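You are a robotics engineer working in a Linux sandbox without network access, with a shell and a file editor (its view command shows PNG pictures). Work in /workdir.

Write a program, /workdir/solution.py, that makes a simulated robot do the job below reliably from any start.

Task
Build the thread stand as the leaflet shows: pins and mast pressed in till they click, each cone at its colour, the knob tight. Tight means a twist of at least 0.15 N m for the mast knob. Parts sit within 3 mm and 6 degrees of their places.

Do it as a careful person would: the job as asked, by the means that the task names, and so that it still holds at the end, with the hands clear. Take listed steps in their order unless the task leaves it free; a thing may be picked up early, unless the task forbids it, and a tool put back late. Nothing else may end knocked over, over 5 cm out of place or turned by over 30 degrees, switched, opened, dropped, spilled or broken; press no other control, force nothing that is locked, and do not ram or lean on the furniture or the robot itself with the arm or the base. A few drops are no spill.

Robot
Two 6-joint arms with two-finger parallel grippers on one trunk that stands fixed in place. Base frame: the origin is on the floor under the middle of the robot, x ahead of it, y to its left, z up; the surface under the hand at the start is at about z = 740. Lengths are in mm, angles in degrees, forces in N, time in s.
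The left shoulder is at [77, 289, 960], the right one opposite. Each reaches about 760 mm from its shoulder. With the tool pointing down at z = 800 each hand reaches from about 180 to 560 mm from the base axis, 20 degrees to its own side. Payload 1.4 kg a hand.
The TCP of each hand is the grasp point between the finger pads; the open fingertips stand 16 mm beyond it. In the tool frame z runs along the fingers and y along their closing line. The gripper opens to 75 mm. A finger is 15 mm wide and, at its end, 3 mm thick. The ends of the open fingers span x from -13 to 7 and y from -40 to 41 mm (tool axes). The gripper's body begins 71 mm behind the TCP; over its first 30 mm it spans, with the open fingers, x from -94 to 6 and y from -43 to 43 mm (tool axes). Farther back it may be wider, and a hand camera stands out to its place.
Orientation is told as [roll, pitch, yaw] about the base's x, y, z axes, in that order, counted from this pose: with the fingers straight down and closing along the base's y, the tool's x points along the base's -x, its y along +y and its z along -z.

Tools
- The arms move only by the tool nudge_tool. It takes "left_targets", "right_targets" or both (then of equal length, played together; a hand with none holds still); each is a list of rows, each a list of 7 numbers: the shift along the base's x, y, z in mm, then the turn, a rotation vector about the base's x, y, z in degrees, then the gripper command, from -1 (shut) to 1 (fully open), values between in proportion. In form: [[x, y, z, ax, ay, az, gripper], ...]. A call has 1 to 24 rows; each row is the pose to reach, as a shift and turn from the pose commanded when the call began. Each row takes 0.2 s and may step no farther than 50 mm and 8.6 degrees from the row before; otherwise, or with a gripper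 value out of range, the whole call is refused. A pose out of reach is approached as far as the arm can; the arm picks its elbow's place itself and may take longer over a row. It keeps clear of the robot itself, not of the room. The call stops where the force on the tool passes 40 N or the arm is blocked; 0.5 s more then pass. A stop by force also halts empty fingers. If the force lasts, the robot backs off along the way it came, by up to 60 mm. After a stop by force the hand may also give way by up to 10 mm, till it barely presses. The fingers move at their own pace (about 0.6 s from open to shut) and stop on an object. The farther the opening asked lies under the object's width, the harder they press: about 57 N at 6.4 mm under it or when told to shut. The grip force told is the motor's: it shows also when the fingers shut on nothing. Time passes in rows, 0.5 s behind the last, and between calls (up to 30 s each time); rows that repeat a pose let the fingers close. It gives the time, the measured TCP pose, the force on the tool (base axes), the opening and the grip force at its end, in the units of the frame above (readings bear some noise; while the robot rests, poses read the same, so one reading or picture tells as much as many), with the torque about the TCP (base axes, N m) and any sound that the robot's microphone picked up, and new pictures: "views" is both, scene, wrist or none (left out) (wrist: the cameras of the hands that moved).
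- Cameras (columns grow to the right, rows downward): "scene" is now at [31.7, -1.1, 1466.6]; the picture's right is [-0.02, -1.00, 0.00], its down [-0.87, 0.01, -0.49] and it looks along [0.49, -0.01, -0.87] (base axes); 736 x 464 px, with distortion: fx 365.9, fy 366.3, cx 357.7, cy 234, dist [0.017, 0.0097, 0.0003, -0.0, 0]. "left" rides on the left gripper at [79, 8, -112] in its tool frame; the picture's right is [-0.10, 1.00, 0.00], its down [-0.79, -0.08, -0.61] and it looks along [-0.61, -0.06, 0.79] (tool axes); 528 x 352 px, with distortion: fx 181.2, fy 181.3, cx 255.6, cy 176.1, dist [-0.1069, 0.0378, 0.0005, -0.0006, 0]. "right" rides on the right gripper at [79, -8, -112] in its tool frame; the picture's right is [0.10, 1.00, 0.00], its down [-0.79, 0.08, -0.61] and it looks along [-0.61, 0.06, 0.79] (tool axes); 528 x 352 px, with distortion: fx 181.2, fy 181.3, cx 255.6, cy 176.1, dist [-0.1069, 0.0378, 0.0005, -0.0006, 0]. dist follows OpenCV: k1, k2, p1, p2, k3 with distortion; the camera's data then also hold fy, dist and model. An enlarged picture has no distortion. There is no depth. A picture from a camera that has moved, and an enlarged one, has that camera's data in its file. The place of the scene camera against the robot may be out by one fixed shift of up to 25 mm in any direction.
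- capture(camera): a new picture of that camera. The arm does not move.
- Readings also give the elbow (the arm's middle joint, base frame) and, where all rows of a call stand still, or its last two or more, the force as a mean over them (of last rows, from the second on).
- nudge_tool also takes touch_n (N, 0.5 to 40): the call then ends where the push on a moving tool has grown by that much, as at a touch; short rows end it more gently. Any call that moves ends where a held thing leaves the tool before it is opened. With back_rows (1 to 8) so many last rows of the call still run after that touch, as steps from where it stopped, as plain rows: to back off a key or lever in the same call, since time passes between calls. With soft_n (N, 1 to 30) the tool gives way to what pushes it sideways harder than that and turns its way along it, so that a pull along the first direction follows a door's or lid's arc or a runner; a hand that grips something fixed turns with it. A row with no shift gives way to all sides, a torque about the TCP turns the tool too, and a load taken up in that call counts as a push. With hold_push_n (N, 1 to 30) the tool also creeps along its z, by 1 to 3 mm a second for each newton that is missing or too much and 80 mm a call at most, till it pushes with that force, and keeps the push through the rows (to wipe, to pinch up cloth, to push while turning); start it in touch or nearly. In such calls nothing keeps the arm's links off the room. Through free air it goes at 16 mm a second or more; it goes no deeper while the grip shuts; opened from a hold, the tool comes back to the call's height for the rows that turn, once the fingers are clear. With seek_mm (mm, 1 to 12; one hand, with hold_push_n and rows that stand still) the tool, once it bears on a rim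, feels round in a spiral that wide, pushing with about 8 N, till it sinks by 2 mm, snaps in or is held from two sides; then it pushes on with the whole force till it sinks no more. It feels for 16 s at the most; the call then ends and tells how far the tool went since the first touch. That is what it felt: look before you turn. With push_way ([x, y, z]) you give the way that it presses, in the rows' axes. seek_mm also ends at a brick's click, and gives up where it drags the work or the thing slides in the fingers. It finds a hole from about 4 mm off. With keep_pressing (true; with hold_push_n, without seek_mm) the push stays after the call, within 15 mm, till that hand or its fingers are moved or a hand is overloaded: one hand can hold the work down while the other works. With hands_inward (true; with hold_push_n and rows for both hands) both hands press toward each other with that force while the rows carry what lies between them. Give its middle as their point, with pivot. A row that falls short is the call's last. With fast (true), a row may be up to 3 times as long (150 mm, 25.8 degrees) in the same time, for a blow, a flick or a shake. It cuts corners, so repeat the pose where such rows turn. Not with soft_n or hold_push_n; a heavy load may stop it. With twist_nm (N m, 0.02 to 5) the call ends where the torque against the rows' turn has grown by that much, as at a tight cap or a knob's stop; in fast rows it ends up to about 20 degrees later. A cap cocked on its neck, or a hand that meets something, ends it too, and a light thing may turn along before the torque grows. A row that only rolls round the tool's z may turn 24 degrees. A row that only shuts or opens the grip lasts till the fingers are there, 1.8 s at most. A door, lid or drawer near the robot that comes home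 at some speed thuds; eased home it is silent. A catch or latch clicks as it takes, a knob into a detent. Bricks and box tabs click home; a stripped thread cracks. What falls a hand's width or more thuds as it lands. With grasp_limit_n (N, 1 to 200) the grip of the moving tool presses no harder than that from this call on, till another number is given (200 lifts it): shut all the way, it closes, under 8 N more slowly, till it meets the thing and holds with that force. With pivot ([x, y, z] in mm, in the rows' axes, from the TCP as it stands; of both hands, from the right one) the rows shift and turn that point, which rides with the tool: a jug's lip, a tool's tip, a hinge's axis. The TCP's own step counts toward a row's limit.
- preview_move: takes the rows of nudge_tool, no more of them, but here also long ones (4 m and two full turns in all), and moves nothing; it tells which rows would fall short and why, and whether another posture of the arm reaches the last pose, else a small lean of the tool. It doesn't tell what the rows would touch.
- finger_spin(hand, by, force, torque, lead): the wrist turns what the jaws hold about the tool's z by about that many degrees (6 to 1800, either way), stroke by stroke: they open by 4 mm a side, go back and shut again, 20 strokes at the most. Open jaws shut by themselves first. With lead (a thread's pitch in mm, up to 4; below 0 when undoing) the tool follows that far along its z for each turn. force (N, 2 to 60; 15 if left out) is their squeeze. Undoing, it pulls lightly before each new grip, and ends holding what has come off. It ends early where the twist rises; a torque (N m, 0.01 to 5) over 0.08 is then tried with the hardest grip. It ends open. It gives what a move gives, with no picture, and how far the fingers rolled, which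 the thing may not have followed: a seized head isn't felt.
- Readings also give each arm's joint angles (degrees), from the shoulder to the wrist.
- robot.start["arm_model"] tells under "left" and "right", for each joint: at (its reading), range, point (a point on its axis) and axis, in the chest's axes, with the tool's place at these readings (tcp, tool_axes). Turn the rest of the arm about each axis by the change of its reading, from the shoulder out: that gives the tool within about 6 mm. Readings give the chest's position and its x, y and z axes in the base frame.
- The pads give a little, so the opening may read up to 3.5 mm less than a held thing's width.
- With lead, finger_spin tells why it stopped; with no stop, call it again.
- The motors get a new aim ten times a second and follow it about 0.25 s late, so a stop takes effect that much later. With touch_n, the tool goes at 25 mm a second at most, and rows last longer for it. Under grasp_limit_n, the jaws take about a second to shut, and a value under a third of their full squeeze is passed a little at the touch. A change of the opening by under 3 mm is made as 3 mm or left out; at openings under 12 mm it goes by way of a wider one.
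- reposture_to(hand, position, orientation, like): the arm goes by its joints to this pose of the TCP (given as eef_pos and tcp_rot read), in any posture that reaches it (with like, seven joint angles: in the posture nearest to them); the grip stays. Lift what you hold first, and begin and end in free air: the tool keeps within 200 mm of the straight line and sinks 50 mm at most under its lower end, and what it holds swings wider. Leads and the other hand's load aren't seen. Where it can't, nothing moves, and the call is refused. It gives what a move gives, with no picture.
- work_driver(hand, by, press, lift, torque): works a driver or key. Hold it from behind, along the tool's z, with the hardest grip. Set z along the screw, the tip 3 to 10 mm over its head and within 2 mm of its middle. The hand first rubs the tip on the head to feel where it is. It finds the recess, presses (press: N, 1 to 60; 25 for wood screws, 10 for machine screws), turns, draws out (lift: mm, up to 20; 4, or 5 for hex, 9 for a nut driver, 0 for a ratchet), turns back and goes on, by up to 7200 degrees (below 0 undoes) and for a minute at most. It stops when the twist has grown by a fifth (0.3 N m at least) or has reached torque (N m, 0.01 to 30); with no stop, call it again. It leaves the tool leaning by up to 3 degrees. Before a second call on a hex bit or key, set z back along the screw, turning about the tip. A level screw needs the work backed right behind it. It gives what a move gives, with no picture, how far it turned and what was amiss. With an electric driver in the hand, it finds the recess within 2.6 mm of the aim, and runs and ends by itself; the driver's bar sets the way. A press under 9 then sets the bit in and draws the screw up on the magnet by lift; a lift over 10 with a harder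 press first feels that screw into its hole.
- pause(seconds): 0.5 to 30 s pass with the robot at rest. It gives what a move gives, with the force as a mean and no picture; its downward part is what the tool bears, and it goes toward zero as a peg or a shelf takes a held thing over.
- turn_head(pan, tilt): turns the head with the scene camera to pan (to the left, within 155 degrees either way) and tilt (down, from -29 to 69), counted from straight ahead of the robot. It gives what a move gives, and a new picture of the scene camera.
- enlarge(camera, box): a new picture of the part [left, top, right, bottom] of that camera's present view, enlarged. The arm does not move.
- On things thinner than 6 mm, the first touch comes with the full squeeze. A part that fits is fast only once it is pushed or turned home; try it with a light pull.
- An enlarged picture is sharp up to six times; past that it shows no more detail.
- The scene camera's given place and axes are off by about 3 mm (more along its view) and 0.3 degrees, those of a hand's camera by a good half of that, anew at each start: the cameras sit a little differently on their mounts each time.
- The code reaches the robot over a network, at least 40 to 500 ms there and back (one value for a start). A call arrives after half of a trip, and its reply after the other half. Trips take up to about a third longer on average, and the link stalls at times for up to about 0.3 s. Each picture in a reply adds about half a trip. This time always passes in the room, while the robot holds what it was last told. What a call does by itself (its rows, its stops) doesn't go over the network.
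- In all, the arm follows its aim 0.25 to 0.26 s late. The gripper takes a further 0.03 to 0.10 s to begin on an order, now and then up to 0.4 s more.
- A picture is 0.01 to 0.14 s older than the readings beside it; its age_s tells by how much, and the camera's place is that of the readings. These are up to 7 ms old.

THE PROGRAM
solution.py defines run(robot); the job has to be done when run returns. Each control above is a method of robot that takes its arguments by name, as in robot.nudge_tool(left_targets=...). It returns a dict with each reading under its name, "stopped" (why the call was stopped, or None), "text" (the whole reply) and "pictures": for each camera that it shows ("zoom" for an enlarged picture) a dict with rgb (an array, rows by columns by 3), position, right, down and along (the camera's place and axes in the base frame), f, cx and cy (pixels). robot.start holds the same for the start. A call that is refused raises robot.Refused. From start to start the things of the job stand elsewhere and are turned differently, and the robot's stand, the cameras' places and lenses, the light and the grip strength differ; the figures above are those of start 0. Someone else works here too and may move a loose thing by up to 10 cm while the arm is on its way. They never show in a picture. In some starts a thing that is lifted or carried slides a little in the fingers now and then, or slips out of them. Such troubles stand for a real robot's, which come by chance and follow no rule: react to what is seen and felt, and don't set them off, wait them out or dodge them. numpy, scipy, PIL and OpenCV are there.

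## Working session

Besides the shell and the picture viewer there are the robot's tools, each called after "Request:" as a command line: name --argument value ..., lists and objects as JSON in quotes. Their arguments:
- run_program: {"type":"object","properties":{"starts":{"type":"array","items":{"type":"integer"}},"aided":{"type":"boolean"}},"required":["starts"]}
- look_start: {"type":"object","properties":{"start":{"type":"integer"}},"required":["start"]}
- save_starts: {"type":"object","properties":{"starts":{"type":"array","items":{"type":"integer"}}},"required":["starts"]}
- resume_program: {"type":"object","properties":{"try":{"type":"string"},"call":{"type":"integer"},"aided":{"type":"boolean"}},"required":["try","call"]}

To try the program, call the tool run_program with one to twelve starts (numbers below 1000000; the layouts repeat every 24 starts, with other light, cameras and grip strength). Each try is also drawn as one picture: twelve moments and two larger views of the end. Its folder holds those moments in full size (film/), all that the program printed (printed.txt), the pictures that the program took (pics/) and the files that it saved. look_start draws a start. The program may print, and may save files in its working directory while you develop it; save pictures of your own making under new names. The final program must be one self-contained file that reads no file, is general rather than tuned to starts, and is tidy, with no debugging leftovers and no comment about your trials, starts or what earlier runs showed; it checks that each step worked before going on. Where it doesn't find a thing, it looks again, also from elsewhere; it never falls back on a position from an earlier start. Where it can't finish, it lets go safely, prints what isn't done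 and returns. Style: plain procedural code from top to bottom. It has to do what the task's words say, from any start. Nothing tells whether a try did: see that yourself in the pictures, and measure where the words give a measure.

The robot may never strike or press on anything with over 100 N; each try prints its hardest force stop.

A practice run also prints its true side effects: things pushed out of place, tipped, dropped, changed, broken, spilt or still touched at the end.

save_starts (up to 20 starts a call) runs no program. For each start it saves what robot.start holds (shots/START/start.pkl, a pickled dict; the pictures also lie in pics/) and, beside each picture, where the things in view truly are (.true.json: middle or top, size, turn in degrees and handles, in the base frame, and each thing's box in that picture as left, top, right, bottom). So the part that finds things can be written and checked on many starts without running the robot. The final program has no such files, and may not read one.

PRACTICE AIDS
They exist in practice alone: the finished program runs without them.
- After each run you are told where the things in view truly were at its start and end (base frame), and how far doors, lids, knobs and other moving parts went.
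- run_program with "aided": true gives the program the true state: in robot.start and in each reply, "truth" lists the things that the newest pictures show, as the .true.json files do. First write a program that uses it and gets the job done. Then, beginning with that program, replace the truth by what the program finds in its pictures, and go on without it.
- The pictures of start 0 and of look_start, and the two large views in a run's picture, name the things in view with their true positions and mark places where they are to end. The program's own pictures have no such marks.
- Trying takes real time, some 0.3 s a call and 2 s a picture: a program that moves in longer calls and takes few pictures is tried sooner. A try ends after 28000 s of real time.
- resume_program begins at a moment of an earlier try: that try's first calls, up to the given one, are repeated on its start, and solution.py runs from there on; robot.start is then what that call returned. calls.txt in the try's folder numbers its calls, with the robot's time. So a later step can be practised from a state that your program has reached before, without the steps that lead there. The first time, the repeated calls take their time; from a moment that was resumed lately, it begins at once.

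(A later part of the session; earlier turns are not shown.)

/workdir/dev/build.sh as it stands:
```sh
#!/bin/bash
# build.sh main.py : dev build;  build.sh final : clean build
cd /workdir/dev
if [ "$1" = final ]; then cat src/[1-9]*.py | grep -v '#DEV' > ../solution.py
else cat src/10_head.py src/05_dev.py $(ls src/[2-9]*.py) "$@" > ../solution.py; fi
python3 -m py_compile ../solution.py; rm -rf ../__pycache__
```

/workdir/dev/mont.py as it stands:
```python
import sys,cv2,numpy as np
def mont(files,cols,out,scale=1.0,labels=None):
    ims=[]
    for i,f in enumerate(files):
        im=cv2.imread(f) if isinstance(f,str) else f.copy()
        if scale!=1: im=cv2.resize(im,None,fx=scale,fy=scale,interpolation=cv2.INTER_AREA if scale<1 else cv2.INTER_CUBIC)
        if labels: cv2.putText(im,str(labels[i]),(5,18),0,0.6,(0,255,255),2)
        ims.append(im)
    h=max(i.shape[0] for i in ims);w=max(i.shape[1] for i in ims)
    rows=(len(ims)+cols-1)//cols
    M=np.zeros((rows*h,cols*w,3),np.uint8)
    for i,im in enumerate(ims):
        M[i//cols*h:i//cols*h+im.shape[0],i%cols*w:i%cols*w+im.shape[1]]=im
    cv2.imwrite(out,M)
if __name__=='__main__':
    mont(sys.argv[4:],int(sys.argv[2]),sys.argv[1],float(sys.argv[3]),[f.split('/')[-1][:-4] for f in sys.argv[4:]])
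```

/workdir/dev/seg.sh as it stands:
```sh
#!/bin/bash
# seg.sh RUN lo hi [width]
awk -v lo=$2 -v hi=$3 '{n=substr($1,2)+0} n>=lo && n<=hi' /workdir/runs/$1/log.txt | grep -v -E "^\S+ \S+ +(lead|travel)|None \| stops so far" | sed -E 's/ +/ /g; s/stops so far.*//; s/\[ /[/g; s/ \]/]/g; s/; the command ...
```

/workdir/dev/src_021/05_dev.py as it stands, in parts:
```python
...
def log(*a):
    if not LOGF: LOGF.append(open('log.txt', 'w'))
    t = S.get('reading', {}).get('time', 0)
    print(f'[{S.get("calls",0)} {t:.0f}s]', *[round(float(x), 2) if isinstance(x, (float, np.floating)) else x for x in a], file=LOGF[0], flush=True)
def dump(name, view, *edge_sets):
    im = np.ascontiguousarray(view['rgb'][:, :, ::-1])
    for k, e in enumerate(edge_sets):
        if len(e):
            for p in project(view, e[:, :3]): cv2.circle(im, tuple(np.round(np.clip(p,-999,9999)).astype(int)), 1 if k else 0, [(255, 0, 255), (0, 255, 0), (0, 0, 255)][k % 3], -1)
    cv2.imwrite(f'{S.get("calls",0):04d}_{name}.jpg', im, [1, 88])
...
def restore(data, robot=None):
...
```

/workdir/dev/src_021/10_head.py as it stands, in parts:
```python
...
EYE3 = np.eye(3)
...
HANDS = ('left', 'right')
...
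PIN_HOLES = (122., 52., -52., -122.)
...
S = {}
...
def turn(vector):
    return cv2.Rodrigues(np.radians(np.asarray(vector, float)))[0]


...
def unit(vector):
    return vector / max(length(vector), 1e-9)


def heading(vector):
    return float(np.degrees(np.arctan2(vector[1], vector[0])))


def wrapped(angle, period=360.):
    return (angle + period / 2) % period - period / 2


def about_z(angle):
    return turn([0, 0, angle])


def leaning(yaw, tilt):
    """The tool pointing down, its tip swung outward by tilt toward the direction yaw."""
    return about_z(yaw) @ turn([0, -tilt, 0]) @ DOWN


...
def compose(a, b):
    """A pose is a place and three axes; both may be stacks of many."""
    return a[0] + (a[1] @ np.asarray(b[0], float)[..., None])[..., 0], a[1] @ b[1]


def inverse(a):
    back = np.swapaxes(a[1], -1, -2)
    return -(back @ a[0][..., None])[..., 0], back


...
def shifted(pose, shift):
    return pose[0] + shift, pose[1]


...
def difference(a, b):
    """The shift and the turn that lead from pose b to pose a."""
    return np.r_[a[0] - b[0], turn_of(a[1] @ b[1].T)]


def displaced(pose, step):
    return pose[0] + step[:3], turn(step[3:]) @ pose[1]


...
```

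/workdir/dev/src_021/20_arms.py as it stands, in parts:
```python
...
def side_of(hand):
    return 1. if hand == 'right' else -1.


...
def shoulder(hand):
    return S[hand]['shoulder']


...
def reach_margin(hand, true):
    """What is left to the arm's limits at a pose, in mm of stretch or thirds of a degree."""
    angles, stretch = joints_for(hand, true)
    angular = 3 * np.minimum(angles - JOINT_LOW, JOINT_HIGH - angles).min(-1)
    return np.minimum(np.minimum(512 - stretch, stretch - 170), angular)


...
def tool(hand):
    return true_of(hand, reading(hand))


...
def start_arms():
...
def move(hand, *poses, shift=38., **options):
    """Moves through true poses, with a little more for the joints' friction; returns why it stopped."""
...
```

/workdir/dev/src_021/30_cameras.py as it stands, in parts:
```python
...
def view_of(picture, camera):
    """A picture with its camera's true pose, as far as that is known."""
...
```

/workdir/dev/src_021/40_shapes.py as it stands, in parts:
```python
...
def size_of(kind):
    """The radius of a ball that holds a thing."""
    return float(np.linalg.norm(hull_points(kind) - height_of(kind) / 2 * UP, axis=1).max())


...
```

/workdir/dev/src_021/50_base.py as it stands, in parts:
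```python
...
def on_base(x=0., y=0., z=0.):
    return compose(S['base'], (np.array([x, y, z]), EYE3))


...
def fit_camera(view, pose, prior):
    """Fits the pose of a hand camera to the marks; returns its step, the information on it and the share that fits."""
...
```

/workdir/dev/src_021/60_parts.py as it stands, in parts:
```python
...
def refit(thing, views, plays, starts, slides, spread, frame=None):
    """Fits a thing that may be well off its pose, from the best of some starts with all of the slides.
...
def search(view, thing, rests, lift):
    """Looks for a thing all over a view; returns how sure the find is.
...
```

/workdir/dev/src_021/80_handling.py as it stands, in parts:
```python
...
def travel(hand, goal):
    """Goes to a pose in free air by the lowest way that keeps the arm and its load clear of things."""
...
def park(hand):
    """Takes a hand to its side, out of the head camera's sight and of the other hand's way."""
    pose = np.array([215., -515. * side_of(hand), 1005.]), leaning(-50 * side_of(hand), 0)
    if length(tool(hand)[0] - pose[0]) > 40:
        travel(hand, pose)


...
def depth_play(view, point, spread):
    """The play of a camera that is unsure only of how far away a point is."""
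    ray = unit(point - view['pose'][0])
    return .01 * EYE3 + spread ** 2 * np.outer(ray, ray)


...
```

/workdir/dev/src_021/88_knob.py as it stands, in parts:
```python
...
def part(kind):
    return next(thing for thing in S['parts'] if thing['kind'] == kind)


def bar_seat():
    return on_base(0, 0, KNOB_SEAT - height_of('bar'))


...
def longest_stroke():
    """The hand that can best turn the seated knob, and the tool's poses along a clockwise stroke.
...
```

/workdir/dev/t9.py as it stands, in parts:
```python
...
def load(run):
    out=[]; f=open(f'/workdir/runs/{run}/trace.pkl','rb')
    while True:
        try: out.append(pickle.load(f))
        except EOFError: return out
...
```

View /workdir/dev/a.png

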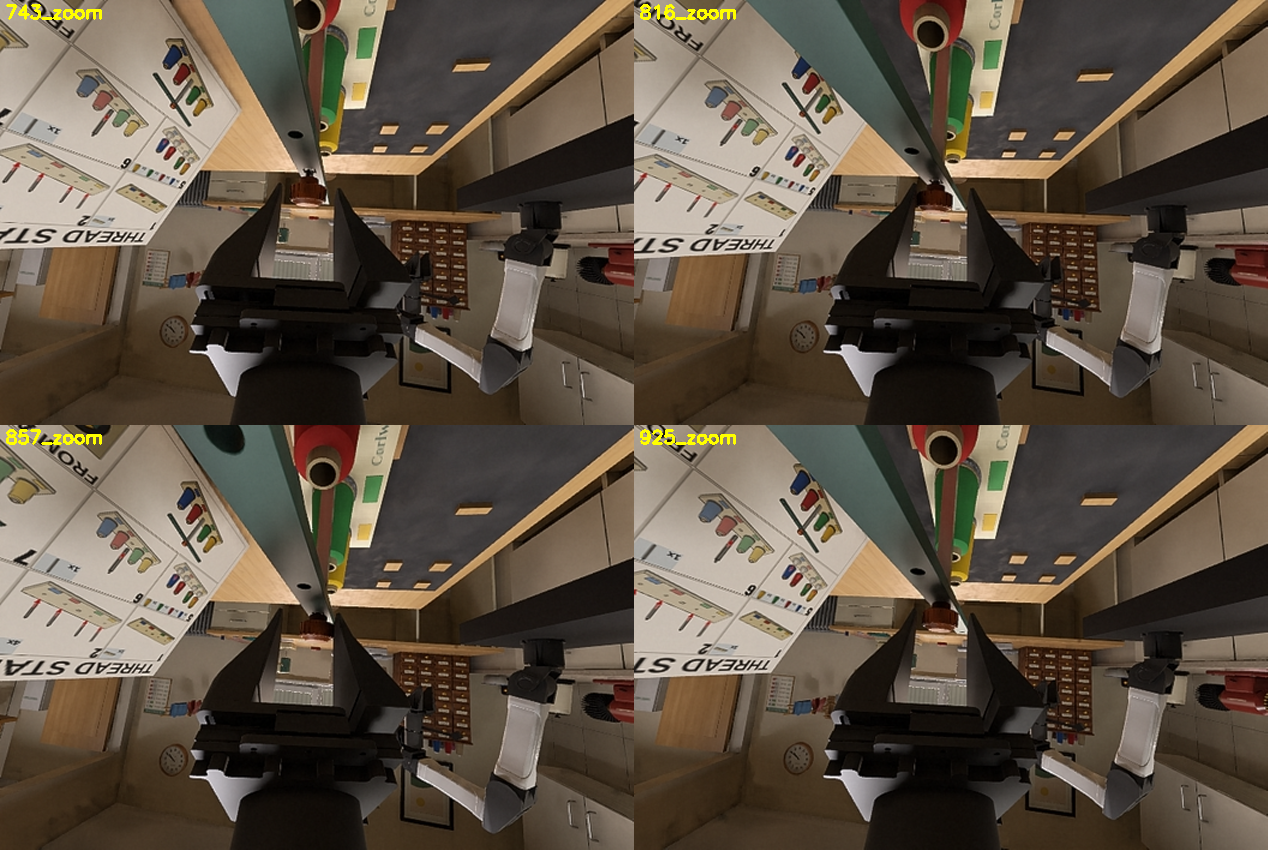

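```bash
cd /workdir/dev; cat ../runs/021_start43/pics/743_zoom.json; echo; cat > k2.py <<'EOF'
from off import *
import off, json
from PIL import Image
off.__dict__['note']=lambda *a:None
s=int(sys.argv[1]); R=f'/workdir/runs/021_start{s}'
restore(sorted(glob.glob(R+'/*_bar.pkl'))[0])
calls=[l.split() for l in open(R+'/calls.txt')]
files=sorted(glob.glob(R+'/pics/*_zoom.json'),key=lambda f:int(os.path.basename(f).split('_')[0]))
en=[int(c[0]) for c in calls if c[3]=='enlarge']; assert len(en)==len(files),(len(en),len(files))
hand,st=longest_stroke(); bar=part('bar')
for n,f in zip(en,files):
    if n<int(sys.argv[2]) or n>int(sys.argv[3]): continue
    j=json.load(open(f)); rgb=np.array(Image.open(f[:-4]+'png').convert('RGB'))
    if j['position'][2]>1300: continue
    pic=dict(j,rgb=rgb); pic={k:(np.array(v) if isinstance(v,list) else v) for k,v in pic.items()}
    S['reading'][hand+'_gripper_width']=39
    v=view_of(pic,hand); pose=v['pose']
    step,told,share=fit_camera(v,pose,np.diag([3,3,3,.8,.8,.8])**2); v['pose']=displaced(pose,step)
    place,axes=bar['pose']=bar_seat()
    sh=refit(bar,[v],(),[(place,about_z(y)@axes) for y in range(-12,13,2)],np.zeros((1,3)),(1,1,1,.3,.3,2))
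    t=compose(v['pose'],inverse(S[hand]['mount']))
    print(n,'cam',round(share,2),'bar yaw',round(wrapped(heading(bar['pose'][1][:,0])-heading(axes[:,0]),180),1),round(sh,2),'tool-stroke0',difference(t,st[0]))
EOF
python3 k2.py 43 680 885
```

```text
{"position": [530.0, -231.0, 973.9], "right": [-0.9909, 0.0801, -0.1085], "down": [-0.0968, 0.1376, 0.9858], "along": [0.0939, 0.9872, -0.1286], "f": 169.7, "cx": 257.5, "cy": 177.9, "age_s": 0.107}
683 cam 0.94 bar yaw -0.1 0.99 tool-stroke0 [  -7.3   11.7   30.2    0.4    0.4 -113.9]
686 cam 0.94 bar yaw -0.1 0.85 tool-stroke0 [ 4.1  2.2 32.2 -0.3  1.4 -1. ]
689 cam 0.92 bar yaw 0.0 0.91 tool-stroke0 [-0.4  1.3  6.6  0.4  0.  -0. ]
696 cam 0.95 bar yaw 0.0 0.91 tool-stroke0 [ 0.7  3.   8.2  0.3 -0.5  0. ]
704 cam 0.93 bar yaw 0.4 0.81 tool-stroke0 [-3.7  0.3  1.5  0.2  0.5  0.1]
711 cam 0.91 bar yaw 0.5 0.85 tool-stroke0 [-3.3 -0.6  0.5 -0.3  1.   0.4]
722 cam 0.91 bar yaw 0.4 0.89 tool-stroke0 [-0.1  1.5  6.5  0.2 -0.7 -0.3]
732 cam 0.95 bar yaw 0.5 0.9 tool-stroke0 [-2.4 -2.3  2.7  0.1  0.2  0.5]
738 cam 0.94 bar yaw 5.6 0.9 tool-stroke0 [-3.9  0.2 -1.2 -0.3  0.5  0.4]
748 cam 0.95 bar yaw 5.7 0.93 tool-stroke0 [-2.2 -0.9 -1.1  0.2  0.7  0.4]
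754 cam 0.93 bar yaw 5.8 0.9 tool-stroke0 [-1.6  0.1  0.5 -0.1  0.3  0.5]
760 cam 0.9 bar yaw 4.6 0.86 tool-stroke0 [-5.4 -1.  -1.3 -0.2  0.6  0.5]
769 cam 0.97 bar yaw 4.4 0.9 tool-stroke0 [-3.   1.   1.5  0.3  0.1  0.4]
776 cam 0.94 bar yaw 3.8 0.87 tool-stroke0 [-1.8 -0.7  1.6  0.3  0.2  0. ]
781 cam 0.94 bar yaw 1.9 0.86 tool-stroke0 [-1.  -1.7  2.1  0.3  0.3  0.6]
786 cam 0.59 bar yaw 0.0 0.27 tool-stroke0 [-11.2  -7.7  -6.9  -1.2   2.8  -0.7]
800 cam 0.97 bar yaw 3.0 0.88 tool-stroke0 [ 6.3 -7.  -4.3 -1.  -0.6 -0.3]
810 cam 0.92 bar yaw 2.9 0.81 tool-stroke0 [-2.8  1.   4.3  0.2 -0.4  0. ]
816 cam 0.96 bar yaw 5.4 0.91 tool-stroke0 [-1.3 -1.2 -0.4  0.1  0.4  0.1]
821 cam 0.71 bar yaw -3.8 0.86 tool-stroke0 [-1.2  0.7 -0.5 -0.1  0.4  1.4]
837 cam 0.91 bar yaw -3.4 0.9 tool-stroke0 [-1.3 -2.3 -0.8 -0.2  0.6 -0.2]
846 cam 0.96 bar yaw 5.3 0.91 tool-stroke0 [-2.5 -0.6 -1.7 -0.3  0.4 -0. ]
853 cam 0.94 bar yaw 5.7 0.95 tool-stroke0 [-1.6 -2.4 -0.9  0.1  0.4  0. ]
859 cam 0.91 bar yaw 6.6 0.96 tool-stroke0 [-3.1 -0.1 -3.4  0.1  0.5  0.2]
866 cam 0.92 bar yaw 6.5 0.91 tool-stroke0 [-1.3  1.4  0.1  0.2 -0.2  1.8]
876 cam 0.93 bar yaw 6.5 0.97 tool-stroke0 [-2.2 -2.   1.4 -0.   0.1 -0. ]
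```

```bash
cd /workdir/dev; ./seg.sh 021_start32 228 276 190 | grep -v "settle\|locate \[" ; ./seg.sh 021_start32 335 380 150 | grep -v "settle\|locate \[" | head -30; cd ../runs/021_start32; ls | grep -E "^02[2-7].*jpg"
```

```text
[230 359s] take disc [0.6 0.6 0.9 -0.3 0.9 0.] 0.86 ev 0.53 w 63.6
[236 370s] shut miss [0. -0.9 0.3 0.2 -0.5 -0.] F [-1.9, -2.7, -1.4] w 49.0 g 7.1
[242 377s] say head [-0.1 -0.1 -0.] 1.0 133
[242 377s] held disc [-1. 0.5 -2.4 -0.2 -0.7 0.1] 0.73 ev 0.12 w 49.0
[242 377s] say offer 0 0
[246 384s] say dipped [-4.3 0.1 0.5] [-2.8, -1.0, 4.6]
[248 386s] locate WIDE [0.2 -1.3 -0.1 -0. -0.2 -0.] 0.9 256
[249 386s] held disc [0. 0. 0. 0. 0. 0.] 0.36 ev 0.26 w 48.6
[249 386s] say dip [-9.2 0.9 1.4] read [-8.5 -0.8 1.7] tilt 2.28 [1.1, 1.1, 5.1]
[254 391s] say head [-0.1 -0. -0.] 1.0 118
[254 391s] held disc [0. 0. 0. 0. 0. 0.] 0.26 ev 0.11 w 48.6
[254 391s] say offer 0 0
[259 400s] say dipped [-2.2 0.7 2.9] [-3.8, -0.1, 7.4]
[261 401s] locate WIDE [0.4 0.1 -0.1 0. 0. 0.] 0.93 267
[262 401s] held disc [-1.9 0.4 -2.1 0.3 -20.7 -0.1] 0.5 ev 0.0 w 48.6
[262 401s] say dip [0.2 0.8 7.4] read [1.4 1.4 9.8] tilt 20.53 [0.9, 0.0, 1.0]
[267 406s] say head [-0.1 -0. -0.] 1.0 130
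[267 406s] held disc [0.6 -0.7 -4.5 0.4 -18.6 -0.2] 0.47 ev 0.01 w 48.3
[267 406s] say replan [4. -2. -4.4 9.4 16.2 -0.] [inf]
[267 406s] say TROUBLE the disc lies badly in the fingers
[267 406s] say replan [3.7 3.9 -3.4 -13.6 14.1 0.1] [inf]
[267 406s] say replan [1.9 -141. -12.4 -13.3 13.4 -0.] [inf]
[267 406s] say replan [-94.7 -57.7 -12.4 -13.3 13.4 -0.] [inf]
[267 406s] say replan [3.4 -321. -12.4 -13.3 13.4 -0.] [inf]
[267 406s] say replan [4.1 -417. -12.4 -13.3 13.4 -0.] [inf]
[267 406s] say laying down
[274 422s] say inspect disc 0.06 0.31 [-0.2 2.5 -0. -0. 0. -0.] False
[274 422s] found disc 0.74 [-103. -182. -18.] [-0. 0. 1.]
[274 422s] ==== PLAN disc 9.95 from [-197. 324. -10.] up to [0. -52. 0.] last grip [-4.2 -7.2 10.] tilt 35 margin 36 J [61. 63. 60. 21. 89. 4.] > tilt 35 margin 93 J [23. 48. 86. 23. 115. 51
[335 529s] say inspect disc 0.7 0.97 [0.6 1.1 0. -0. 0. -0.] True
[335 529s] say DONE disc [0.6 1.1 0.]
[335 529s] say HUNT disc
[338 535s] found disc 0.0
[341 537s] found disc 0.0
[344 541s] found disc 0.0
[349 553s] found disc 0.0
[354 565s] found disc 0.75 [-103. -181. -18.] [-0. 0. 1.]
[355 565s] found disc 0.7 [-104. -182. -18.] [-0. 0. 1.]
[357 570s] say HUNT disc
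[360 575s] found disc 0.0
[363 578s] found disc 0.0
[366 581s] found disc 0.0
[371 593s] found disc 0.0
[376 605s] found disc 0.73 [-103. -182. -18.] [-0. 0. 1.]
[377 605s] found disc 0.71 [-104. -182. -18.] [-0. 0. 1.]
[379 611s] say STOPPED a disc is out of reach ['felt discs', 'holders', 'cones', 'mast', 'guide bar', 'knob', 'last check']
0220_held.jpg
0226_inspect.jpg
0226_survey.jpg
0230_take.jpg
0242_held.jpg
0242_heldH.jpg
0249_held.jpg
0254_held.jpg
0254_heldH.jpg
0262_held.jpg
0267_held.jpg
0267_heldH.jpg
0274_inspect.jpg
0274_survey.jpg
0277_nolocate.jpg
0278_take.jpg
```

```bash
cd /workdir/runs/021_start32; python3 /workdir/dev/mont.py /workdir/dev/a.png 3 .8 0242_held.jpg 0242_heldH.jpg 0249_held.jpg 0254_held.jpg 0254_heldH.jpg 0262_held.jpg 0267_held.jpg 0267_heldH.jpg 0274_survey.jpg
```

```text
(no output)
```

View /workdir/dev/a.png

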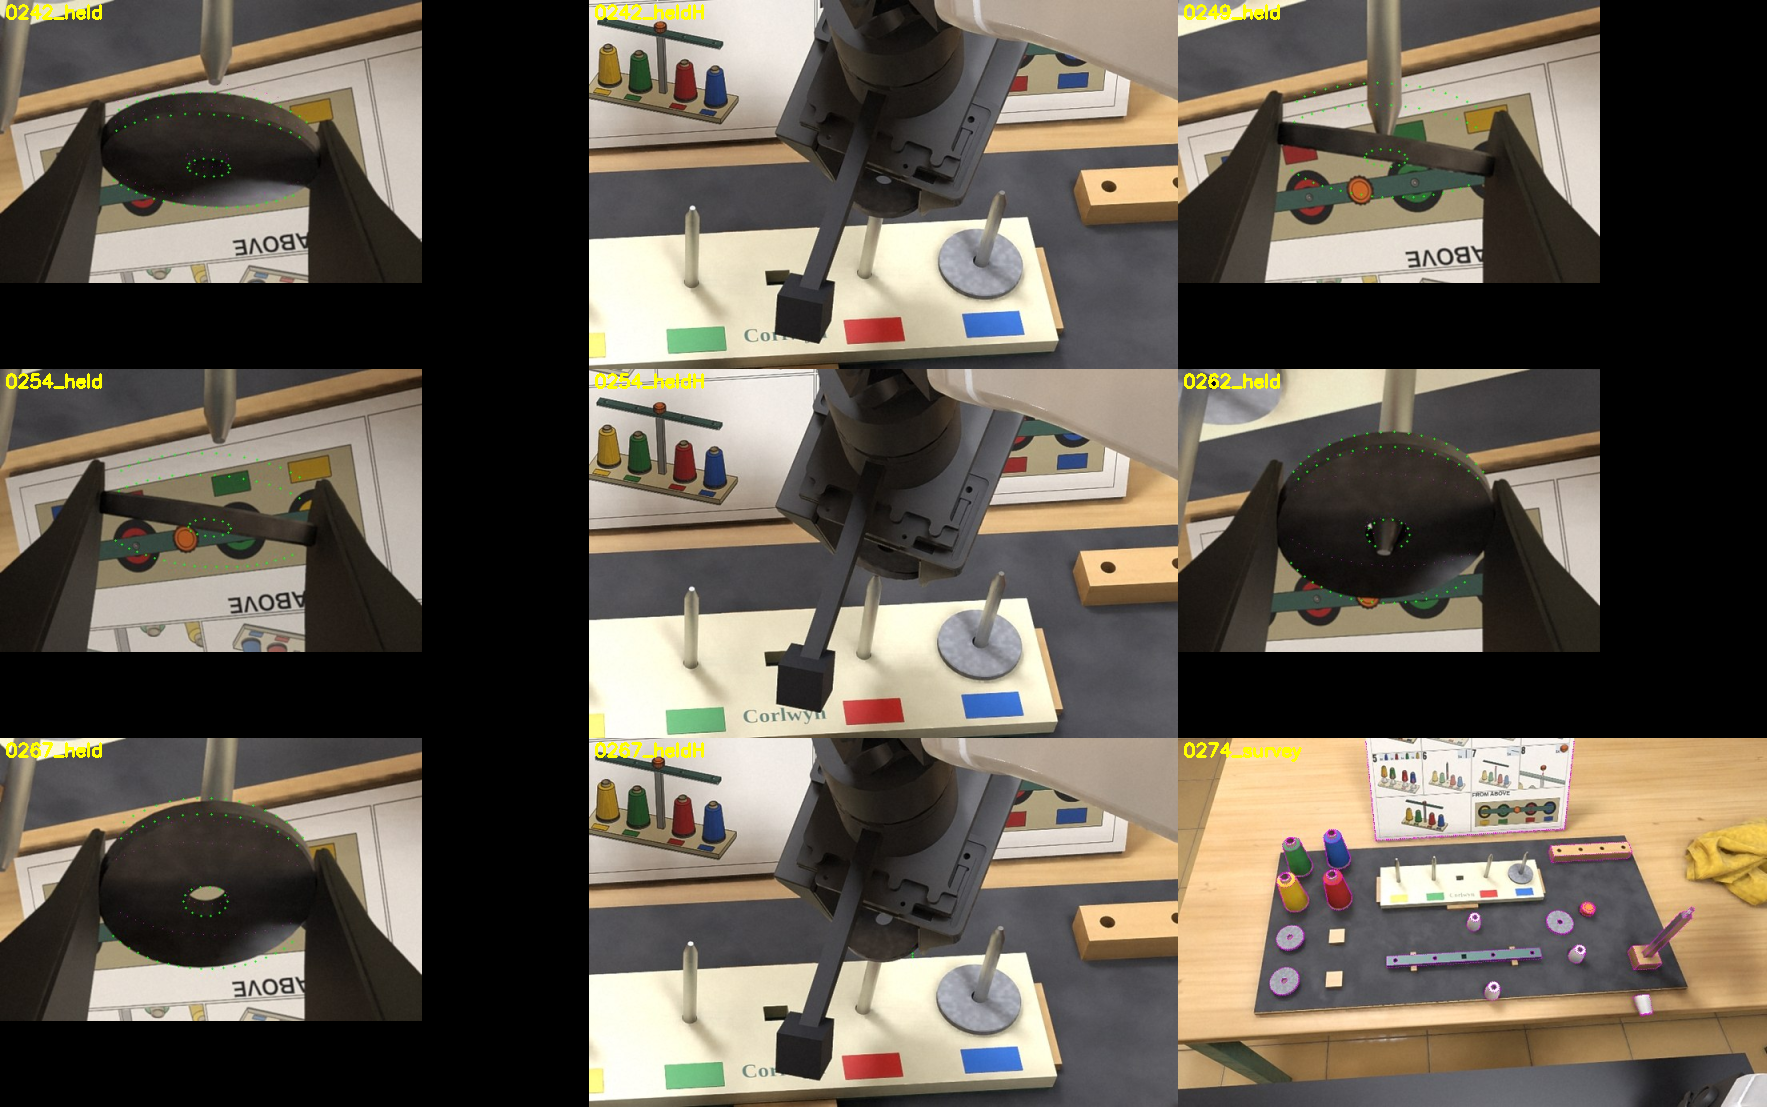

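```bash
cd /workdir/dev; ./seg.sh 021_start32 240 262 190 | grep -v "say head"; echo; grep -h -B1 "say dipped" ../runs/021_*/log.txt | grep -v '^--' | sed -E 's/ +/ /g; s/\[ /[/g; s/ \]/]/g' | grep -v SAYS | awk '/settle/{s=$4" "$5" "$6" "$7" "$8; next} {print s, "|", $5,$6,$7}' | paste - - - | column -t -s$'\t' | cut -c1-200
```

```text
[240 377s] locate [-0.6 -0.7 0.6 0.3 -0.1 -0.1] 0.95 317
[242 377s] held disc [-1. 0.5 -2.4 -0.2 -0.7 0.1] 0.73 ev 0.12 w 49.0
[242 377s] say offer 0 0
[244 381s] locate [-0.9 1.5 -0. 0.1 0. 0.1] 0.97 290
[245 383s] settle 1 [-1. 0.5 0.] 0.17 [-0.4 0.2 0.4]
[246 384s] say dipped [-4.3 0.1 0.5] [-2.8, -1.0, 4.6]
[248 386s] locate WIDE [0.2 -1.3 -0.1 -0. -0.2 -0.] 0.9 256
[249 386s] held disc [0. 0. 0. 0. 0. 0.] 0.36 ev 0.26 w 48.6
[249 386s] say dip [-9.2 0.9 1.4] read [-8.5 -0.8 1.7] tilt 2.28 [1.1, 1.1, 5.1]
[252 391s] locate [-0.3 -0.8 -0.7 0. -0. -0.] 0.92 283
[254 391s] held disc [0. 0. 0. 0. 0. 0.] 0.26 ev 0.11 w 48.6
[254 391s] say offer 0 0
[256 395s] locate [0.3 -0.9 0.7 0.1 -0.1 -0.1] 0.91 276
[258 398s] settle 2 [0.1 0. 0.] 0.39 [0.2 -0.5 -0.1]
[259 400s] say dipped [-2.2 0.7 2.9] [-3.8, -0.1, 7.4]
[261 401s] locate WIDE [0.4 0.1 -0.1 0. 0. 0.] 0.93 267
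[262 401s] held disc [-1.9 0.4 -2.1 0.3 -20.7 -0.1] 0.5 ev 0.0 w 48.6
[262 401s] say dip [0.2 0.8 7.4] read [1.4 1.4 9.8] tilt 20.53 [0.9, 0.0, 1.0]
bash: column: command not found
```

```bash
cd /workdir/dev; cat > l1.py <<'EOF'
import re,glob,sys,collections
import numpy as np
rows=collections.defaultdict(list)
num=lambda s:[float(x) for x in re.findall(r'-?\d+\.?\d*',s)]
for f in sorted(glob.glob(f'/workdir/runs/{sys.argv[1]}_*/log.txt')):
    kind=None
    for l in open(f):
        if 'PLAN' in l: kind=l.split('PLAN ')[1].split()[0]
        if ' settle ' in l: st=num(l.split('settle')[1])
        if ' held ' in l and 'ev' in l: sh=re.search(r'\] ([\d.]+) ev',l).group(1); hd=num(l.split('held')[1])[:6]
        if 'say offer' in l: off=l.split('offer ')[1].strip(); sh0=sh
        if 'say dipped' in l: dp=num(l.split('dipped')[1])
        if 'say dip [' in l:
            d=num(l.split('say dip')[1]); ok=(d[2]>1.5 and d[6]<10) if kind=='knob' else d[2]>4 and d[6]<10
            rows[kind].append((f.split('start')[1].split('/')[0],l.split()[0][1:],off,sh0,st[:5],dp[:3],d[:3],d[6],ok))
for k,r in rows.items():
    print(k,len(r),'ok',sum(x[-1] for x in r),'dipped mean',np.mean([x[5] for x in r if x[-1]],0).round(1),'sd',np.std([x[5] for x in r if x[-1]],0).round(1),'shares',np.percentile([float(x[3]) for x in r],[0,25,50]).round(2))
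    for x in r:
        if not x[-1]: print('    ',*x)
EOF
python3 l1.py 021; cd ../runs/021_start32; python3 /workdir/dev/mont.py /workdir/dev/a.png 2 1.6 0242_held.jpg pics/$(python3 - <<'EOF'
import glob,os
calls=[l.split() for l in open('calls.txt')]
files=sorted(glob.glob('pics/*_zoom.png'),key=lambda f:int(os.path.basename(f).split('_')[0]))
en=[int(c[0]) for c in calls if c[3]=='enlarge']
print(os.path.basename(files[en.index(241)]))
EOF
)
```

```text
pin 27 ok 24 dipped mean [-0.  -0.   3.5] sd [0.6 0.5 1. ] shares [0.82 0.92 0.94]
     32 101 0 0 0.82 [2.0, 0.1, -0.5, 0.0, 1.46] [1.7, 0.5, 2.1] [0.4, 1.3, 1.1] 0.68 False
     44 129 0 0 0.96 [3.0, 0.9, -0.1, 0.0, 0.9] [2.5, 1.0, 1.2] [1.8, 1.1, 0.1] 0.62 False
     61 89 0 0 0.94 [2.0, -0.5, -0.7, 0.0, -0.57] [-1.6, -2.8, 1.2] [-6.0, -5.0, -0.2] 1.87 False
disc 28 ok 23 dipped mean [0.9 0.1 5.2] sd [0.9 0.9 1.3] shares [0.26 0.79 0.84]
     32 249 0 0 0.73 [1.0, -1.0, 0.5, 0.0, 0.17] [-4.3, 0.1, 0.5] [-9.2, 0.9, 1.4] 2.28 False
     32 262 0 0 0.26 [2.0, 0.1, 0.0, 0.0, 0.39] [-2.2, 0.7, 2.9] [0.2, 0.8, 7.4] 20.53 False
     43 260 0 0 0.91 [1.0, -0.9, -0.0, 0.0, -1.16] [-6.7, -2.5, -0.7] [-11.4, -5.8, -1.2] 2.15 False
     44 261 0 0 0.85 [0.0, -1.2, 0.4, 0.0, -1.02] [-1.6, 0.5, 2.6] [-3.2, 1.6, 3.4] 0.68 False
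     61 209 0 0 0.85 [5.0, -0.7, -0.3, 0.0, -1.31] [-1.5, 1.7, 1.3] [-4.9, 4.6, 0.2] 1.49 False
holder 20 ok 20 dipped mean [0.5 0.5 5.4] sd [1.  0.8 1.3] shares [0.8  0.9  0.94]
mast 4 ok 4 dipped mean [ 0.8 -0.1  4. ] sd [0.7 0.7 2. ] shares [0.89 0.94 0.96]
bar 4 ok 4 dipped mean [-0.5 -0.6  5.2] sd [0.5 0.5 1.1] shares [0.74 0.88 0.92]
knob 4 ok 4 dipped mean [-0.2 -1.3  3.4] sd [0.8 1.1 0.4] shares [0.65 0.68 0.7 ]
```

View /workdir/dev/a.png

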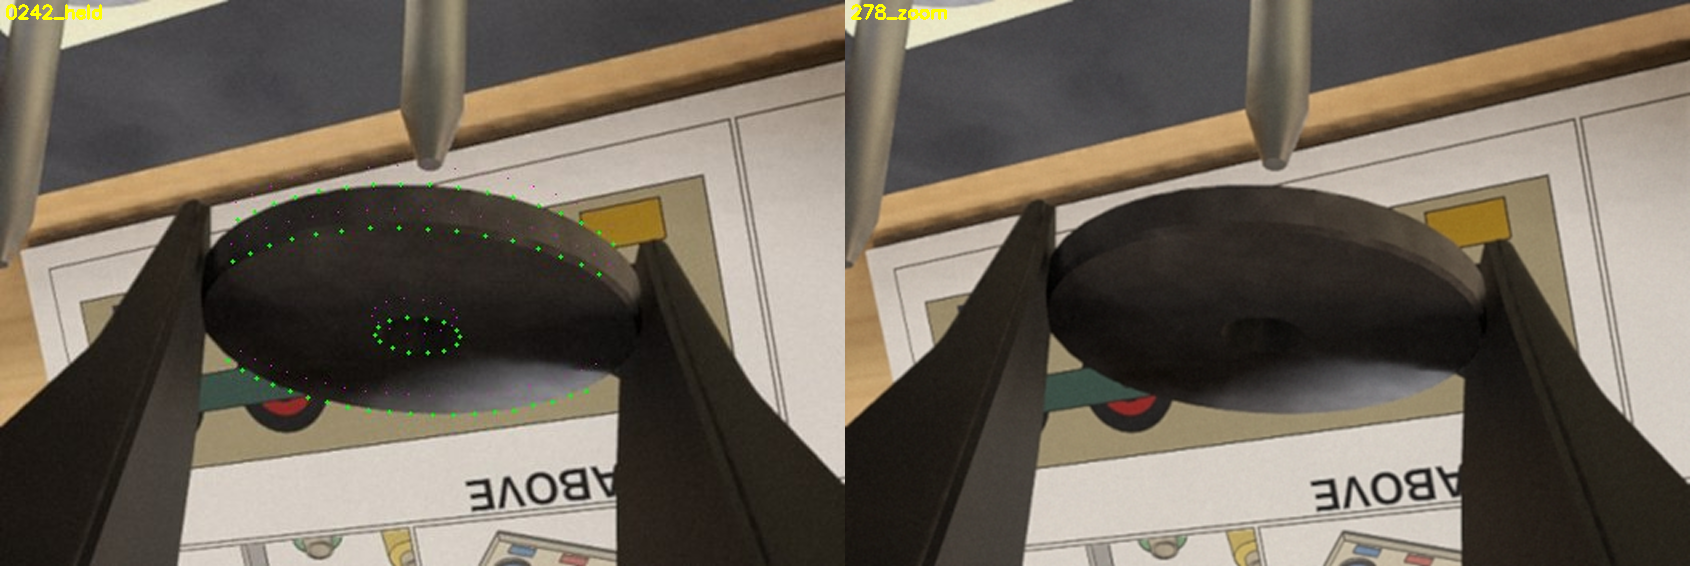

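```bash
cd /workdir/dev; cat >> l1.py <<'EOF'
for k,r in rows.items():
    print(k,'gauge mean',np.mean([x[6] for x in r if x[-1]],0).round(1),'sd',np.std([x[6] for x in r if x[-1]],0).round(1))
if len(sys.argv)>2:
    for x in rows[sys.argv[2]]: print('    ',*x)
EOF
python3 l1.py 021 disc | tail -34; grep -h " held disc" ../runs/021_*/log.txt | sed -E 's/ +/ /g' | awk '{print}' | cut -c1-80 | head -24
```

```text
pin gauge mean [-0.4 -0.2  5.9] sd [0.5 0.4 0.8]
disc gauge mean [-0.5 -0.2  8. ] sd [1.2 0.9 1.5]
holder gauge mean [-1.4  0.   8.4] sd [0.8 1.1 1.1]
mast gauge mean [-0.1  0.2  8.5] sd [0.9 0.4 1.9]
bar gauge mean [-0.8 -0.7  6.4] sd [1.  0.4 1.3]
knob gauge mean [-0.8 -0.8  2.1] sd [0.2 0.4 0.3]
     28 186 0 0 0.97 [2.0, -1.0, -1.0, 0.0, -0.49] [0.8, -0.0, 7.5] [-0.1, -0.7, 10.0] 1.13 True
     28 214 0 0 0.8 [2.0, 0.1, 0.5, 0.0, 0.42] [1.2, -0.7, 5.6] [0.2, -0.5, 8.5] 1.12 True
     28 239 0 0 0.92 [0.0, 0.6, -1.0, 0.0, -1.34] [1.1, -1.2, 6.2] [0.6, -1.7, 10.1] 1.0 True
     28 267 0 0 0.84 [1.0, -0.1, -0.3, 0.0, -0.05] [0.3, -0.6, 5.7] [-1.1, 0.1, 8.3] 0.63 True
     31 230 0 0 0.93 [2.0, -0.9, 0.0, 0.0, -1.09] [0.6, -0.2, 5.6] [1.1, -0.2, 8.0] 1.05 True
     31 259 0 0 0.82 [4.0, -0.4, 0.3, 0.0, 1.07] [3.6, -1.4, 7.5] [1.5, 0.0, 10.0] 2.9 True
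     31 288 0 0 0.92 [4.0, -0.1, -0.3, 0.0, 1.25] [-0.1, -0.2, 2.4] [-3.3, 0.0, 4.2] 0.9 True
     31 315 0 0 0.88 [1.0, 0.1, 1.3, 0.0, -0.51] [0.3, 1.0, 4.9] [0.9, 1.2, 5.1] 1.17 True
     32 220 0 0 0.79 [4.0, 0.9, -0.3, 0.0, -0.1] [1.8, 0.2, 3.2] [-1.1, -0.7, 6.9] 1.12 True
     32 249 0 0 0.73 [1.0, -1.0, 0.5, 0.0, 0.17] [-4.3, 0.1, 0.5] [-9.2, 0.9, 1.4] 2.28 False
     32 262 0 0 0.26 [2.0, 0.1, 0.0, 0.0, 0.39] [-2.2, 0.7, 2.9] [0.2, 0.8, 7.4] 20.53 False
     32 298 0 0 0.77 [1.0, 0.3, 1.1, 0.0, 1.36] [0.3, 1.9, 4.8] [-0.9, 0.4, 8.9] 1.08 True
     32 328 0 0 0.9 [5.0, -0.4, -0.3, 0.0, 0.84] [1.2, -1.7, 3.5] [-0.1, -1.3, 7.8] 0.37 True
     43 200 0 0 0.55 [3.0, -0.3, -0.9, 0.0, 1.5] [2.5, 0.8, 5.2] [1.5, -1.1, 7.1] 2.31 True
     43 231 0 0 0.76 [3.0, -1.0, -0.1, 0.0, 0.92] [1.1, 1.1, 6.5] [-1.9, -0.4, 9.1] 0.81 True
     43 260 0 0 0.91 [1.0, -0.9, -0.0, 0.0, -1.16] [-6.7, -2.5, -0.7] [-11.4, -5.8, -1.2] 2.15 False
     43 274 0 0 0.9 [3.0, 0.1, -0.1, 0.0, 0.95] [-0.1, 1.7, 4.9] [-0.9, -1.4, 10.3] 1.2 True
     43 302 0 0 0.83 [1.0, -0.9, 0.3, 0.0, -1.48] [1.4, -0.1, 5.8] [-0.0, -0.7, 7.7] 1.01 True
     44 208 0 0 0.92 [3.0, 0.4, -0.5, 0.0, 0.86] [1.6, 1.1, 4.5] [-0.2, -0.1, 8.4] 0.91 True
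     44 236 0 0 0.65 [2.0, 0.6, -0.1, 0.0, 0.04] [1.5, 0.2, 4.7] [-1.3, -1.5, 7.0] 1.22 True
     44 261 0 0 0.85 [0.0, -1.2, 0.4, 0.0, -1.02] [-1.6, 0.5, 2.6] [-3.2, 1.6, 3.4] 0.68 False
     44 273 0 0 0.84 [1.0, -1.2, -0.4, 0.0, -0.14] [0.1, -1.5, 6.3] [-0.3, 0.3, 7.8] 1.36 True
     44 300 0 0 0.88 [2.0, -0.9, 0.9, 0.0, -0.44] [0.5, 0.2, 6.3] [-0.7, 0.2, 8.6] 0.76 True
     61 209 0 0 0.85 [5.0, -0.7, -0.3, 0.0, -1.31] [-1.5, 1.7, 1.3] [-4.9, 4.6, 0.2] 1.49 False
     61 222 0 0 0.83 [2.0, -1.1, 0.7, 0.0, -1.49] [-0.0, 0.3, 6.1] [-2.8, 2.3, 7.7] 0.53 True
     61 249 0 0 0.81 [2.0, -0.4, 0.1, 0.0, 0.44] [-0.3, -0.0, 4.8] [-1.2, 0.0, 6.7] 0.4 True
     61 276 0 0 0.81 [0.0, 0.4, -0.8, 0.0, -0.72] [1.0, -0.2, 2.7] [-1.8, 0.2, 6.7] 0.63 True
     61 301 0 0 0.78 [1.0, -0.0, 0.7, 0.0, -0.21] [0.9, 0.7, 5.8] [-0.4, 0.5, 8.4] 0.69 True
[178 232s] held disc [-0. -0.2 -0.3 -0.3 -0.3 0.1] 0.97 ev 0.48 w 49.6
[186 239s] held disc [-0.6 -0.1 0.5 0. -0.3 -0. ] 0.88 ev 0.46 w 49.6
[206 270s] held disc [-0.3 -0.1 -0. -0.1 -0.3 0.1] 0.8 ev 0.77 w 47.6
[214 277s] held disc [ 0.3 -0.3 -0.7 -0. 0.1 0. ] 0.78 ev 0.72 w 47.6
[233 308s] held disc [-0.2 -0.4 -0.3 0.1 -0.5 -0. ] 0.92 ev 0.6 w 49.3
[239 312s] held disc [-0. -0. 0.1 -0.1 -0.2 0. ] 0.85 ev 0.6 w 49.3
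[260 344s] held disc [ 1. -0. -3.3 0.1 -0.5 -0. ] 0.84 ev 0.25 w 49.6
[267 350s] held disc [-0.7 0.1 0.5 0.2 0.1 -0.1] 0.83 ev 0.15 w 49.6
[222 368s] held disc [-1.6 -0.6 -2.4 0.3 -0.2 -0.4] 0.93 ev 0.44 w 48.8
[230 378s] held disc [ 0.6 -0.1 -0.5 0.1 0.2 -0.1] 0.9 ev 0.46 w 48.8
[249 414s] held disc [ 1.5 0.1 -3.9 -0.5 -0.1 0.6] 0.82 ev 0.2 w 49.2
[259 427s] held disc [ 0.4 -0.2 0.5 0. 1.9 -0. ] 0.85 ev 0.17 w 49.2
[278 464s] held disc [ 0.1 -0.6 -0.5 -0.4 -0.2 0.4] 0.92 ev 0.45 w 48.2
[288 478s] held disc [-0.2 -0.4 0.2 0. -0.1 -0. ] 0.83 ev 0.46 w 48.2
[308 515s] held disc [ 0.7 -0.5 -2. -0.3 0.2 0.2] 0.88 ev 0.0 w 47.5
[315 523s] held disc [ 0.3 0.3 -1.2 0.5 0.1 -0.3] 0.89 ev 0.0 w 47.2
[210 322s] held disc [-1.3 -0.1 -0.7 -0.1 -0.7 0. ] 0.79 ev 0.33 w 47.6
[220 335s] held disc [-0.3 0.2 0.3 -0.1 -0. 0. ] 0.79 ev 0.25 w 47.6
[242 377s] held disc [-1. 0.5 -2.4 -0.2 -0.7 0.1] 0.73 ev 0.12 w 49.0
[249 386s] held disc [0. 0. 0. 0. 0. 0.] 0.36 ev 0.26 w 48.6
[254 391s] held disc [0. 0. 0. 0. 0. 0.] 0.26 ev 0.11 w 48.6
[262 401s] held disc [ -1.9 0.4 -2.1 0.3 -20.7 -0.1] 0.5 ev 0.0 w 48.6
[267 406s] held disc [ 0.6 -0.7 -4.5 0.4 -18.6 -0.2] 0.47 ev 0.01 w 48.3
[291 454s] held disc [-0.8 0.4 -0.1 -0.1 -0.3 0.1] 0.77 ev 0.16 w 48.6
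```

```bash
cd /workdir/dev; cat > h7.py <<'EOF'
from off import *
import off,re
G=off.__dict__; G['note']=lambda *a:None
def est(f,play,spread,head=True):
    v,thing=restore(f); hand=v['camera']; place,axes=tool(hand)
    views=[v]; plays=[depth_play(v,thing['pose'][0],play)]
    if S['second'] is not None and head: views.append(S['second']); plays.append(.4*EYE3)
    pads,pace=place+7*axes[:,2],min(7.5,160/size_of(thing['kind']))
    starts=[compose((pads,turn(k*pace*axes[:,1])),shifted(thing['pose'],-pads)) for k in range(-2,3)]
    slides=np.array([(x,0,z) for x in range(-8,9,2) for z in range(-8,9,2)])@axes.T
    refit(thing,views,plays,starts,slides,spread,(place,axes))
    return compose(inverse((place,axes)),thing['pose'])
kind=sys.argv[1]; out=[]
for R in sorted(glob.glob('/workdir/runs/021_*')):
    k=None
    for l in open(R+'/log.txt'):
        if 'PLAN' in l: k=l.split('PLAN ')[1].split()[0]
        n=l.split()[0][1:]
        if 'say offer' in l: hov=int(n)
        if 'say dip [' in l and k==kind:
            d=[float(x) for x in re.findall(r'-?\d+\.?\d*',l.split('say dip')[1])]
            if d[2]<4 or d[6]>5: continue
            v,thing=restore(f'{R}/{int(n):04d}_held.pkl'); t=tool(v['camera'])
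            holes=np.array([on_base(0,y)[0] for y in PIN_HOLES]); hole=holes[np.linalg.norm((holes-thing['pose'][0])[:,:2],axis=1).argmin()]
            ray=unit((hole-v['pose'][0])*[1,1,0]); row=[]
            for play,spread,head in ((2,(2,1,2,.7,3,.7),1),(.3,(2,1,2,.7,3,.7),1),(.3,(2,1,2,.7,3,.7),0),(.3,(4,1,4,2,3,2),1),(5,(2,1,2,.7,3,.7),1)):
                m=compose(t,est(f'{R}/{hov:04d}_held.pkl',play,spread,head))[0]-hole; row.append(m@ray)
            out.append(row); print(R[-2:],n,np.array(row))
print('mean',np.mean(out,0).round(2).tolist(),'sd',np.std(out,0).round(2).tolist())
EOF
python3 h7.py disc > /tmp/h7d.txt 2>&1 & python3 h7.py holder | tail -1; wait; cat /tmp/h7d.txt
```

```text
mean [1.05, 1.16, 1.2, 1.13, 1.08] sd [1.28, 1.34, 1.35, 1.34, 1.21]
28 186 [-0.3 -0.1  0.2 -0.2 -0.3]
28 214 [0.2 0.3 0.3 0.2 0.1]
28 239 [-0.8 -0.9 -0.9 -0.6 -0.7]
28 267 [-0.   0.4  1.5  0.8 -0.2]
31 230 [-0.3 -0.8 -0.8 -1.1  0.2]
31 259 [ 1.6  0.9  0.9 -0.7  2.5]
31 288 [3.  2.8 2.8 2.8 3.3]
31 315 [1.1 1.3 1.3 1.3 1.1]
32 220 [0.9 1.1 1.1 1.2 1.1]
32 298 [ 0.4  0.4  0.4 -0.2  0.2]
32 328 [-0.1  0.3  0.3  0.2 -0.4]
43 200 [-1.  -1.  -1.2 -1.  -1. ]
43 231 [0.7 2.1 2.1 2.  1.4]
43 274 [0.4 2.  2.  2.8 0.4]
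43 302 [-0.7 -0.5  0.  -0.6 -0.7]
44 208 [-0.1 -0.3  0.3  0.1 -0.1]
44 236 [1.5 1.6 1.1 1.5 1.4]
44 273 [0.3 0.4 0.7 0.3 0.2]
44 300 [0.8 0.9 1.2 0.9 0.7]
61 222 [1.8 0.9 1.2 0.6 1. ]
61 249 [ 1.1  0.4 -0.1  0.2  0.4]
61 276 [1.6 1.6 1.6 1.5 1.6]
61 301 [0.3 0.3 0.3 0.3 0.2]
mean [0.53, 0.61, 0.71, 0.55, 0.54] sd [0.94, 0.99, 0.97, 1.08, 1.01]
```

```bash
cd /workdir/dev; cat > x9.py <<'EOF'

def run(robot):
    S.clear(); S.update(robot=robot, reading=robot.start, fixed=[], parts=[], grey={}, heard='')
    start_arms()
    rng = np.random.default_rng(int(abs(robot.start['right_eef_pos'][0]))); out = []
    for hand in HANDS:
        move(hand, (np.r_[tool(hand)[0][0] - 20, tool(hand)[0][1], 1005], tool(hand)[1]))
        park(hand)
    for hand in HANDS:
        travel(hand, (np.array([380., -250. * side_of(hand), 950.]), leaning(0, 20)))
        n = 0
        while n < 350:
            p = np.array([rng.uniform(130, 340), -side_of(hand) * rng.uniform(-120, 540), rng.uniform(755, 1020)])
            pose = p, leaning(heading(p - shoulder(hand)) + rng.uniform(-70, 70), rng.uniform(-20, 70))
            if reach_margin(hand, pose) < 0: continue
            n += 1
            r = robot.preview_move(**{hand + '_targets': [[float(v) for v in (*difference(pose, S[hand]['command']), 0)]]})
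            out.append((hand, pose, r['text']))
        park(hand)
    pickle.dump((out, {h: {k: S[h][k] for k in ('shoulder', 'mount', 'errors')} for h in HANDS}), open('prev.pkl', 'wb'))
EOF
./build.sh x9.py
```

```text
(no output)
```

Request:
run_program --starts '[61]'

```text
start 61: the program ran to its end; ended at 159 s after 708 calls; force stops 0; side effects: none; picture: runs/022_start61/film.png
truly, at the start (base frame, mm): felt disc middle [330.0, 385.0, 761.0], turned -90.0 degrees; cone holder middle [375.0, -168.0, 766.0], turned -86.0 degrees; yellow overlock cone middle [425.0, 403.0, 793.0], turned 90.0 degrees; felt disc middle [330.0, 300.0, 761.0], turned -90.0 degrees; cone holder middle [298.0, -116.0, 766.0], turned -33.0 degrees; green overlock cone middle [541.0, 420.0, 793.0], turned -57.0 degrees; felt disc middle [245.0, 385.0, 761.0], turned -90.0 degrees; cone holder middle [334.0, -267.0, 766.0], turned 99.0 degrees; red overlock cone middle [415.0, 300.0, 793.0], turned -90.0 degrees; felt disc middle [245.0, 300.0, 761.0], turned -90.0 degrees; cone holder middle [387.0, -229.0, 766.0], turned 3.0 degrees; blue overlock cone middle [512.0, 278.0, 793.0], turned -163.0 degrees; thread guide bar middle [270.0, 70.0, 763.0], turned -90.0 degrees; spool pin middle [495.0, -153.0, 792.0], turned -90.0 degrees; spool pin middle [495.0, -198.0, 792.0], turned -90.0 degrees; spool pin middle [495.0, -243.0, 792.0], turned -90.0 degrees
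truly, at the end (base frame, mm): felt disc middle [330.0, 385.0, 761.0], turned -90.0 degrees; cone holder middle [375.0, -168.0, 766.0], turned -86.0 degrees; yellow overlock cone middle [425.0, 403.0, 793.0], turned 90.0 degrees; felt disc middle [330.0, 300.0, 761.0], turned -90.0 degrees; cone holder middle [298.0, -116.0, 766.0], turned -33.0 degrees; green overlock cone middle [541.0, 420.0, 793.0], turned -57.0 degrees; felt disc middle [245.0, 385.0, 761.0], turned -90.0 degrees; cone holder middle [334.0, -267.0, 766.0], turned 99.0 degrees; red overlock cone middle [415.0, 300.0, 793.0], turned -90.0 degrees; felt disc middle [245.0, 300.0, 761.0], turned -90.0 degrees; cone holder middle [387.0, -229.0, 766.0], turned 3.0 degrees; blue overlock cone middle [512.0, 278.0, 793.0], turned -163.0 degrees; thread guide bar middle [270.0, 70.0, 763.0], turned -90.0 degrees; spool pin middle [495.0, -153.0, 792.0], turned -90.0 degrees; spool pin middle [495.0, -198.0, 792.0], turned -90.0 degrees; spool pin middle [495.0, -243.0, 792.0], turned -90.0 degrees
```

```bash
cd /workdir/dev; ./build.sh x0.py; cat > p7.py <<'EOF'
from off import *
import re,collections
out,arms=pickle.load(open('/workdir/runs/022_start61/prev.pkl','rb'))
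print(collections.Counter(re.sub(r'[-\d.]+','#',t)[:230] for _,_,t in out).most_common(8))
S.update(arms); 
for h in HANDS: print(h,S[h]['shoulder']); S[h]['errors']=np.zeros(21)
EOF
python3 p7.py
```

```text
[('every row is in reach', 601), ("right hand would fall short: row # (row #: the arm would meet the robot's body; short by # mm and # degrees; no clear posture reaches the last pose from here)", 36), ("right hand would fall short: row # (row #: the arm would meet the robot's body; short by # mm and # degrees; no clear posture reaches the last pose from here; it does with the tool turned by [#, #, #] degrees about the base axes)", 22), ("left hand would fall short: row # (row #: the arm would meet the robot's body; short by # mm and # degrees; no clear posture reaches the last pose from here)", 20), ("left hand would fall short: row # (row #: the arm would meet the robot's body; short by # mm and # degrees; no clear posture reaches the last pose from here; it does with the tool turned by [#, #, #] degrees about the base axes)", 15), ("right hand would fall short: row # (row #: the arm would meet the robot's body; short by # mm and # degrees; another posture of the arm reaches the last pose)", 4), ("left hand would fall short: row # (row #: the arm would meet the robot's body; short by # mm and # degrees; another posture of the arm reaches the last pose)", 2)]
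left [ 59.9 300.2 959.9]
right [  59.9 -299.8  959.9]
```

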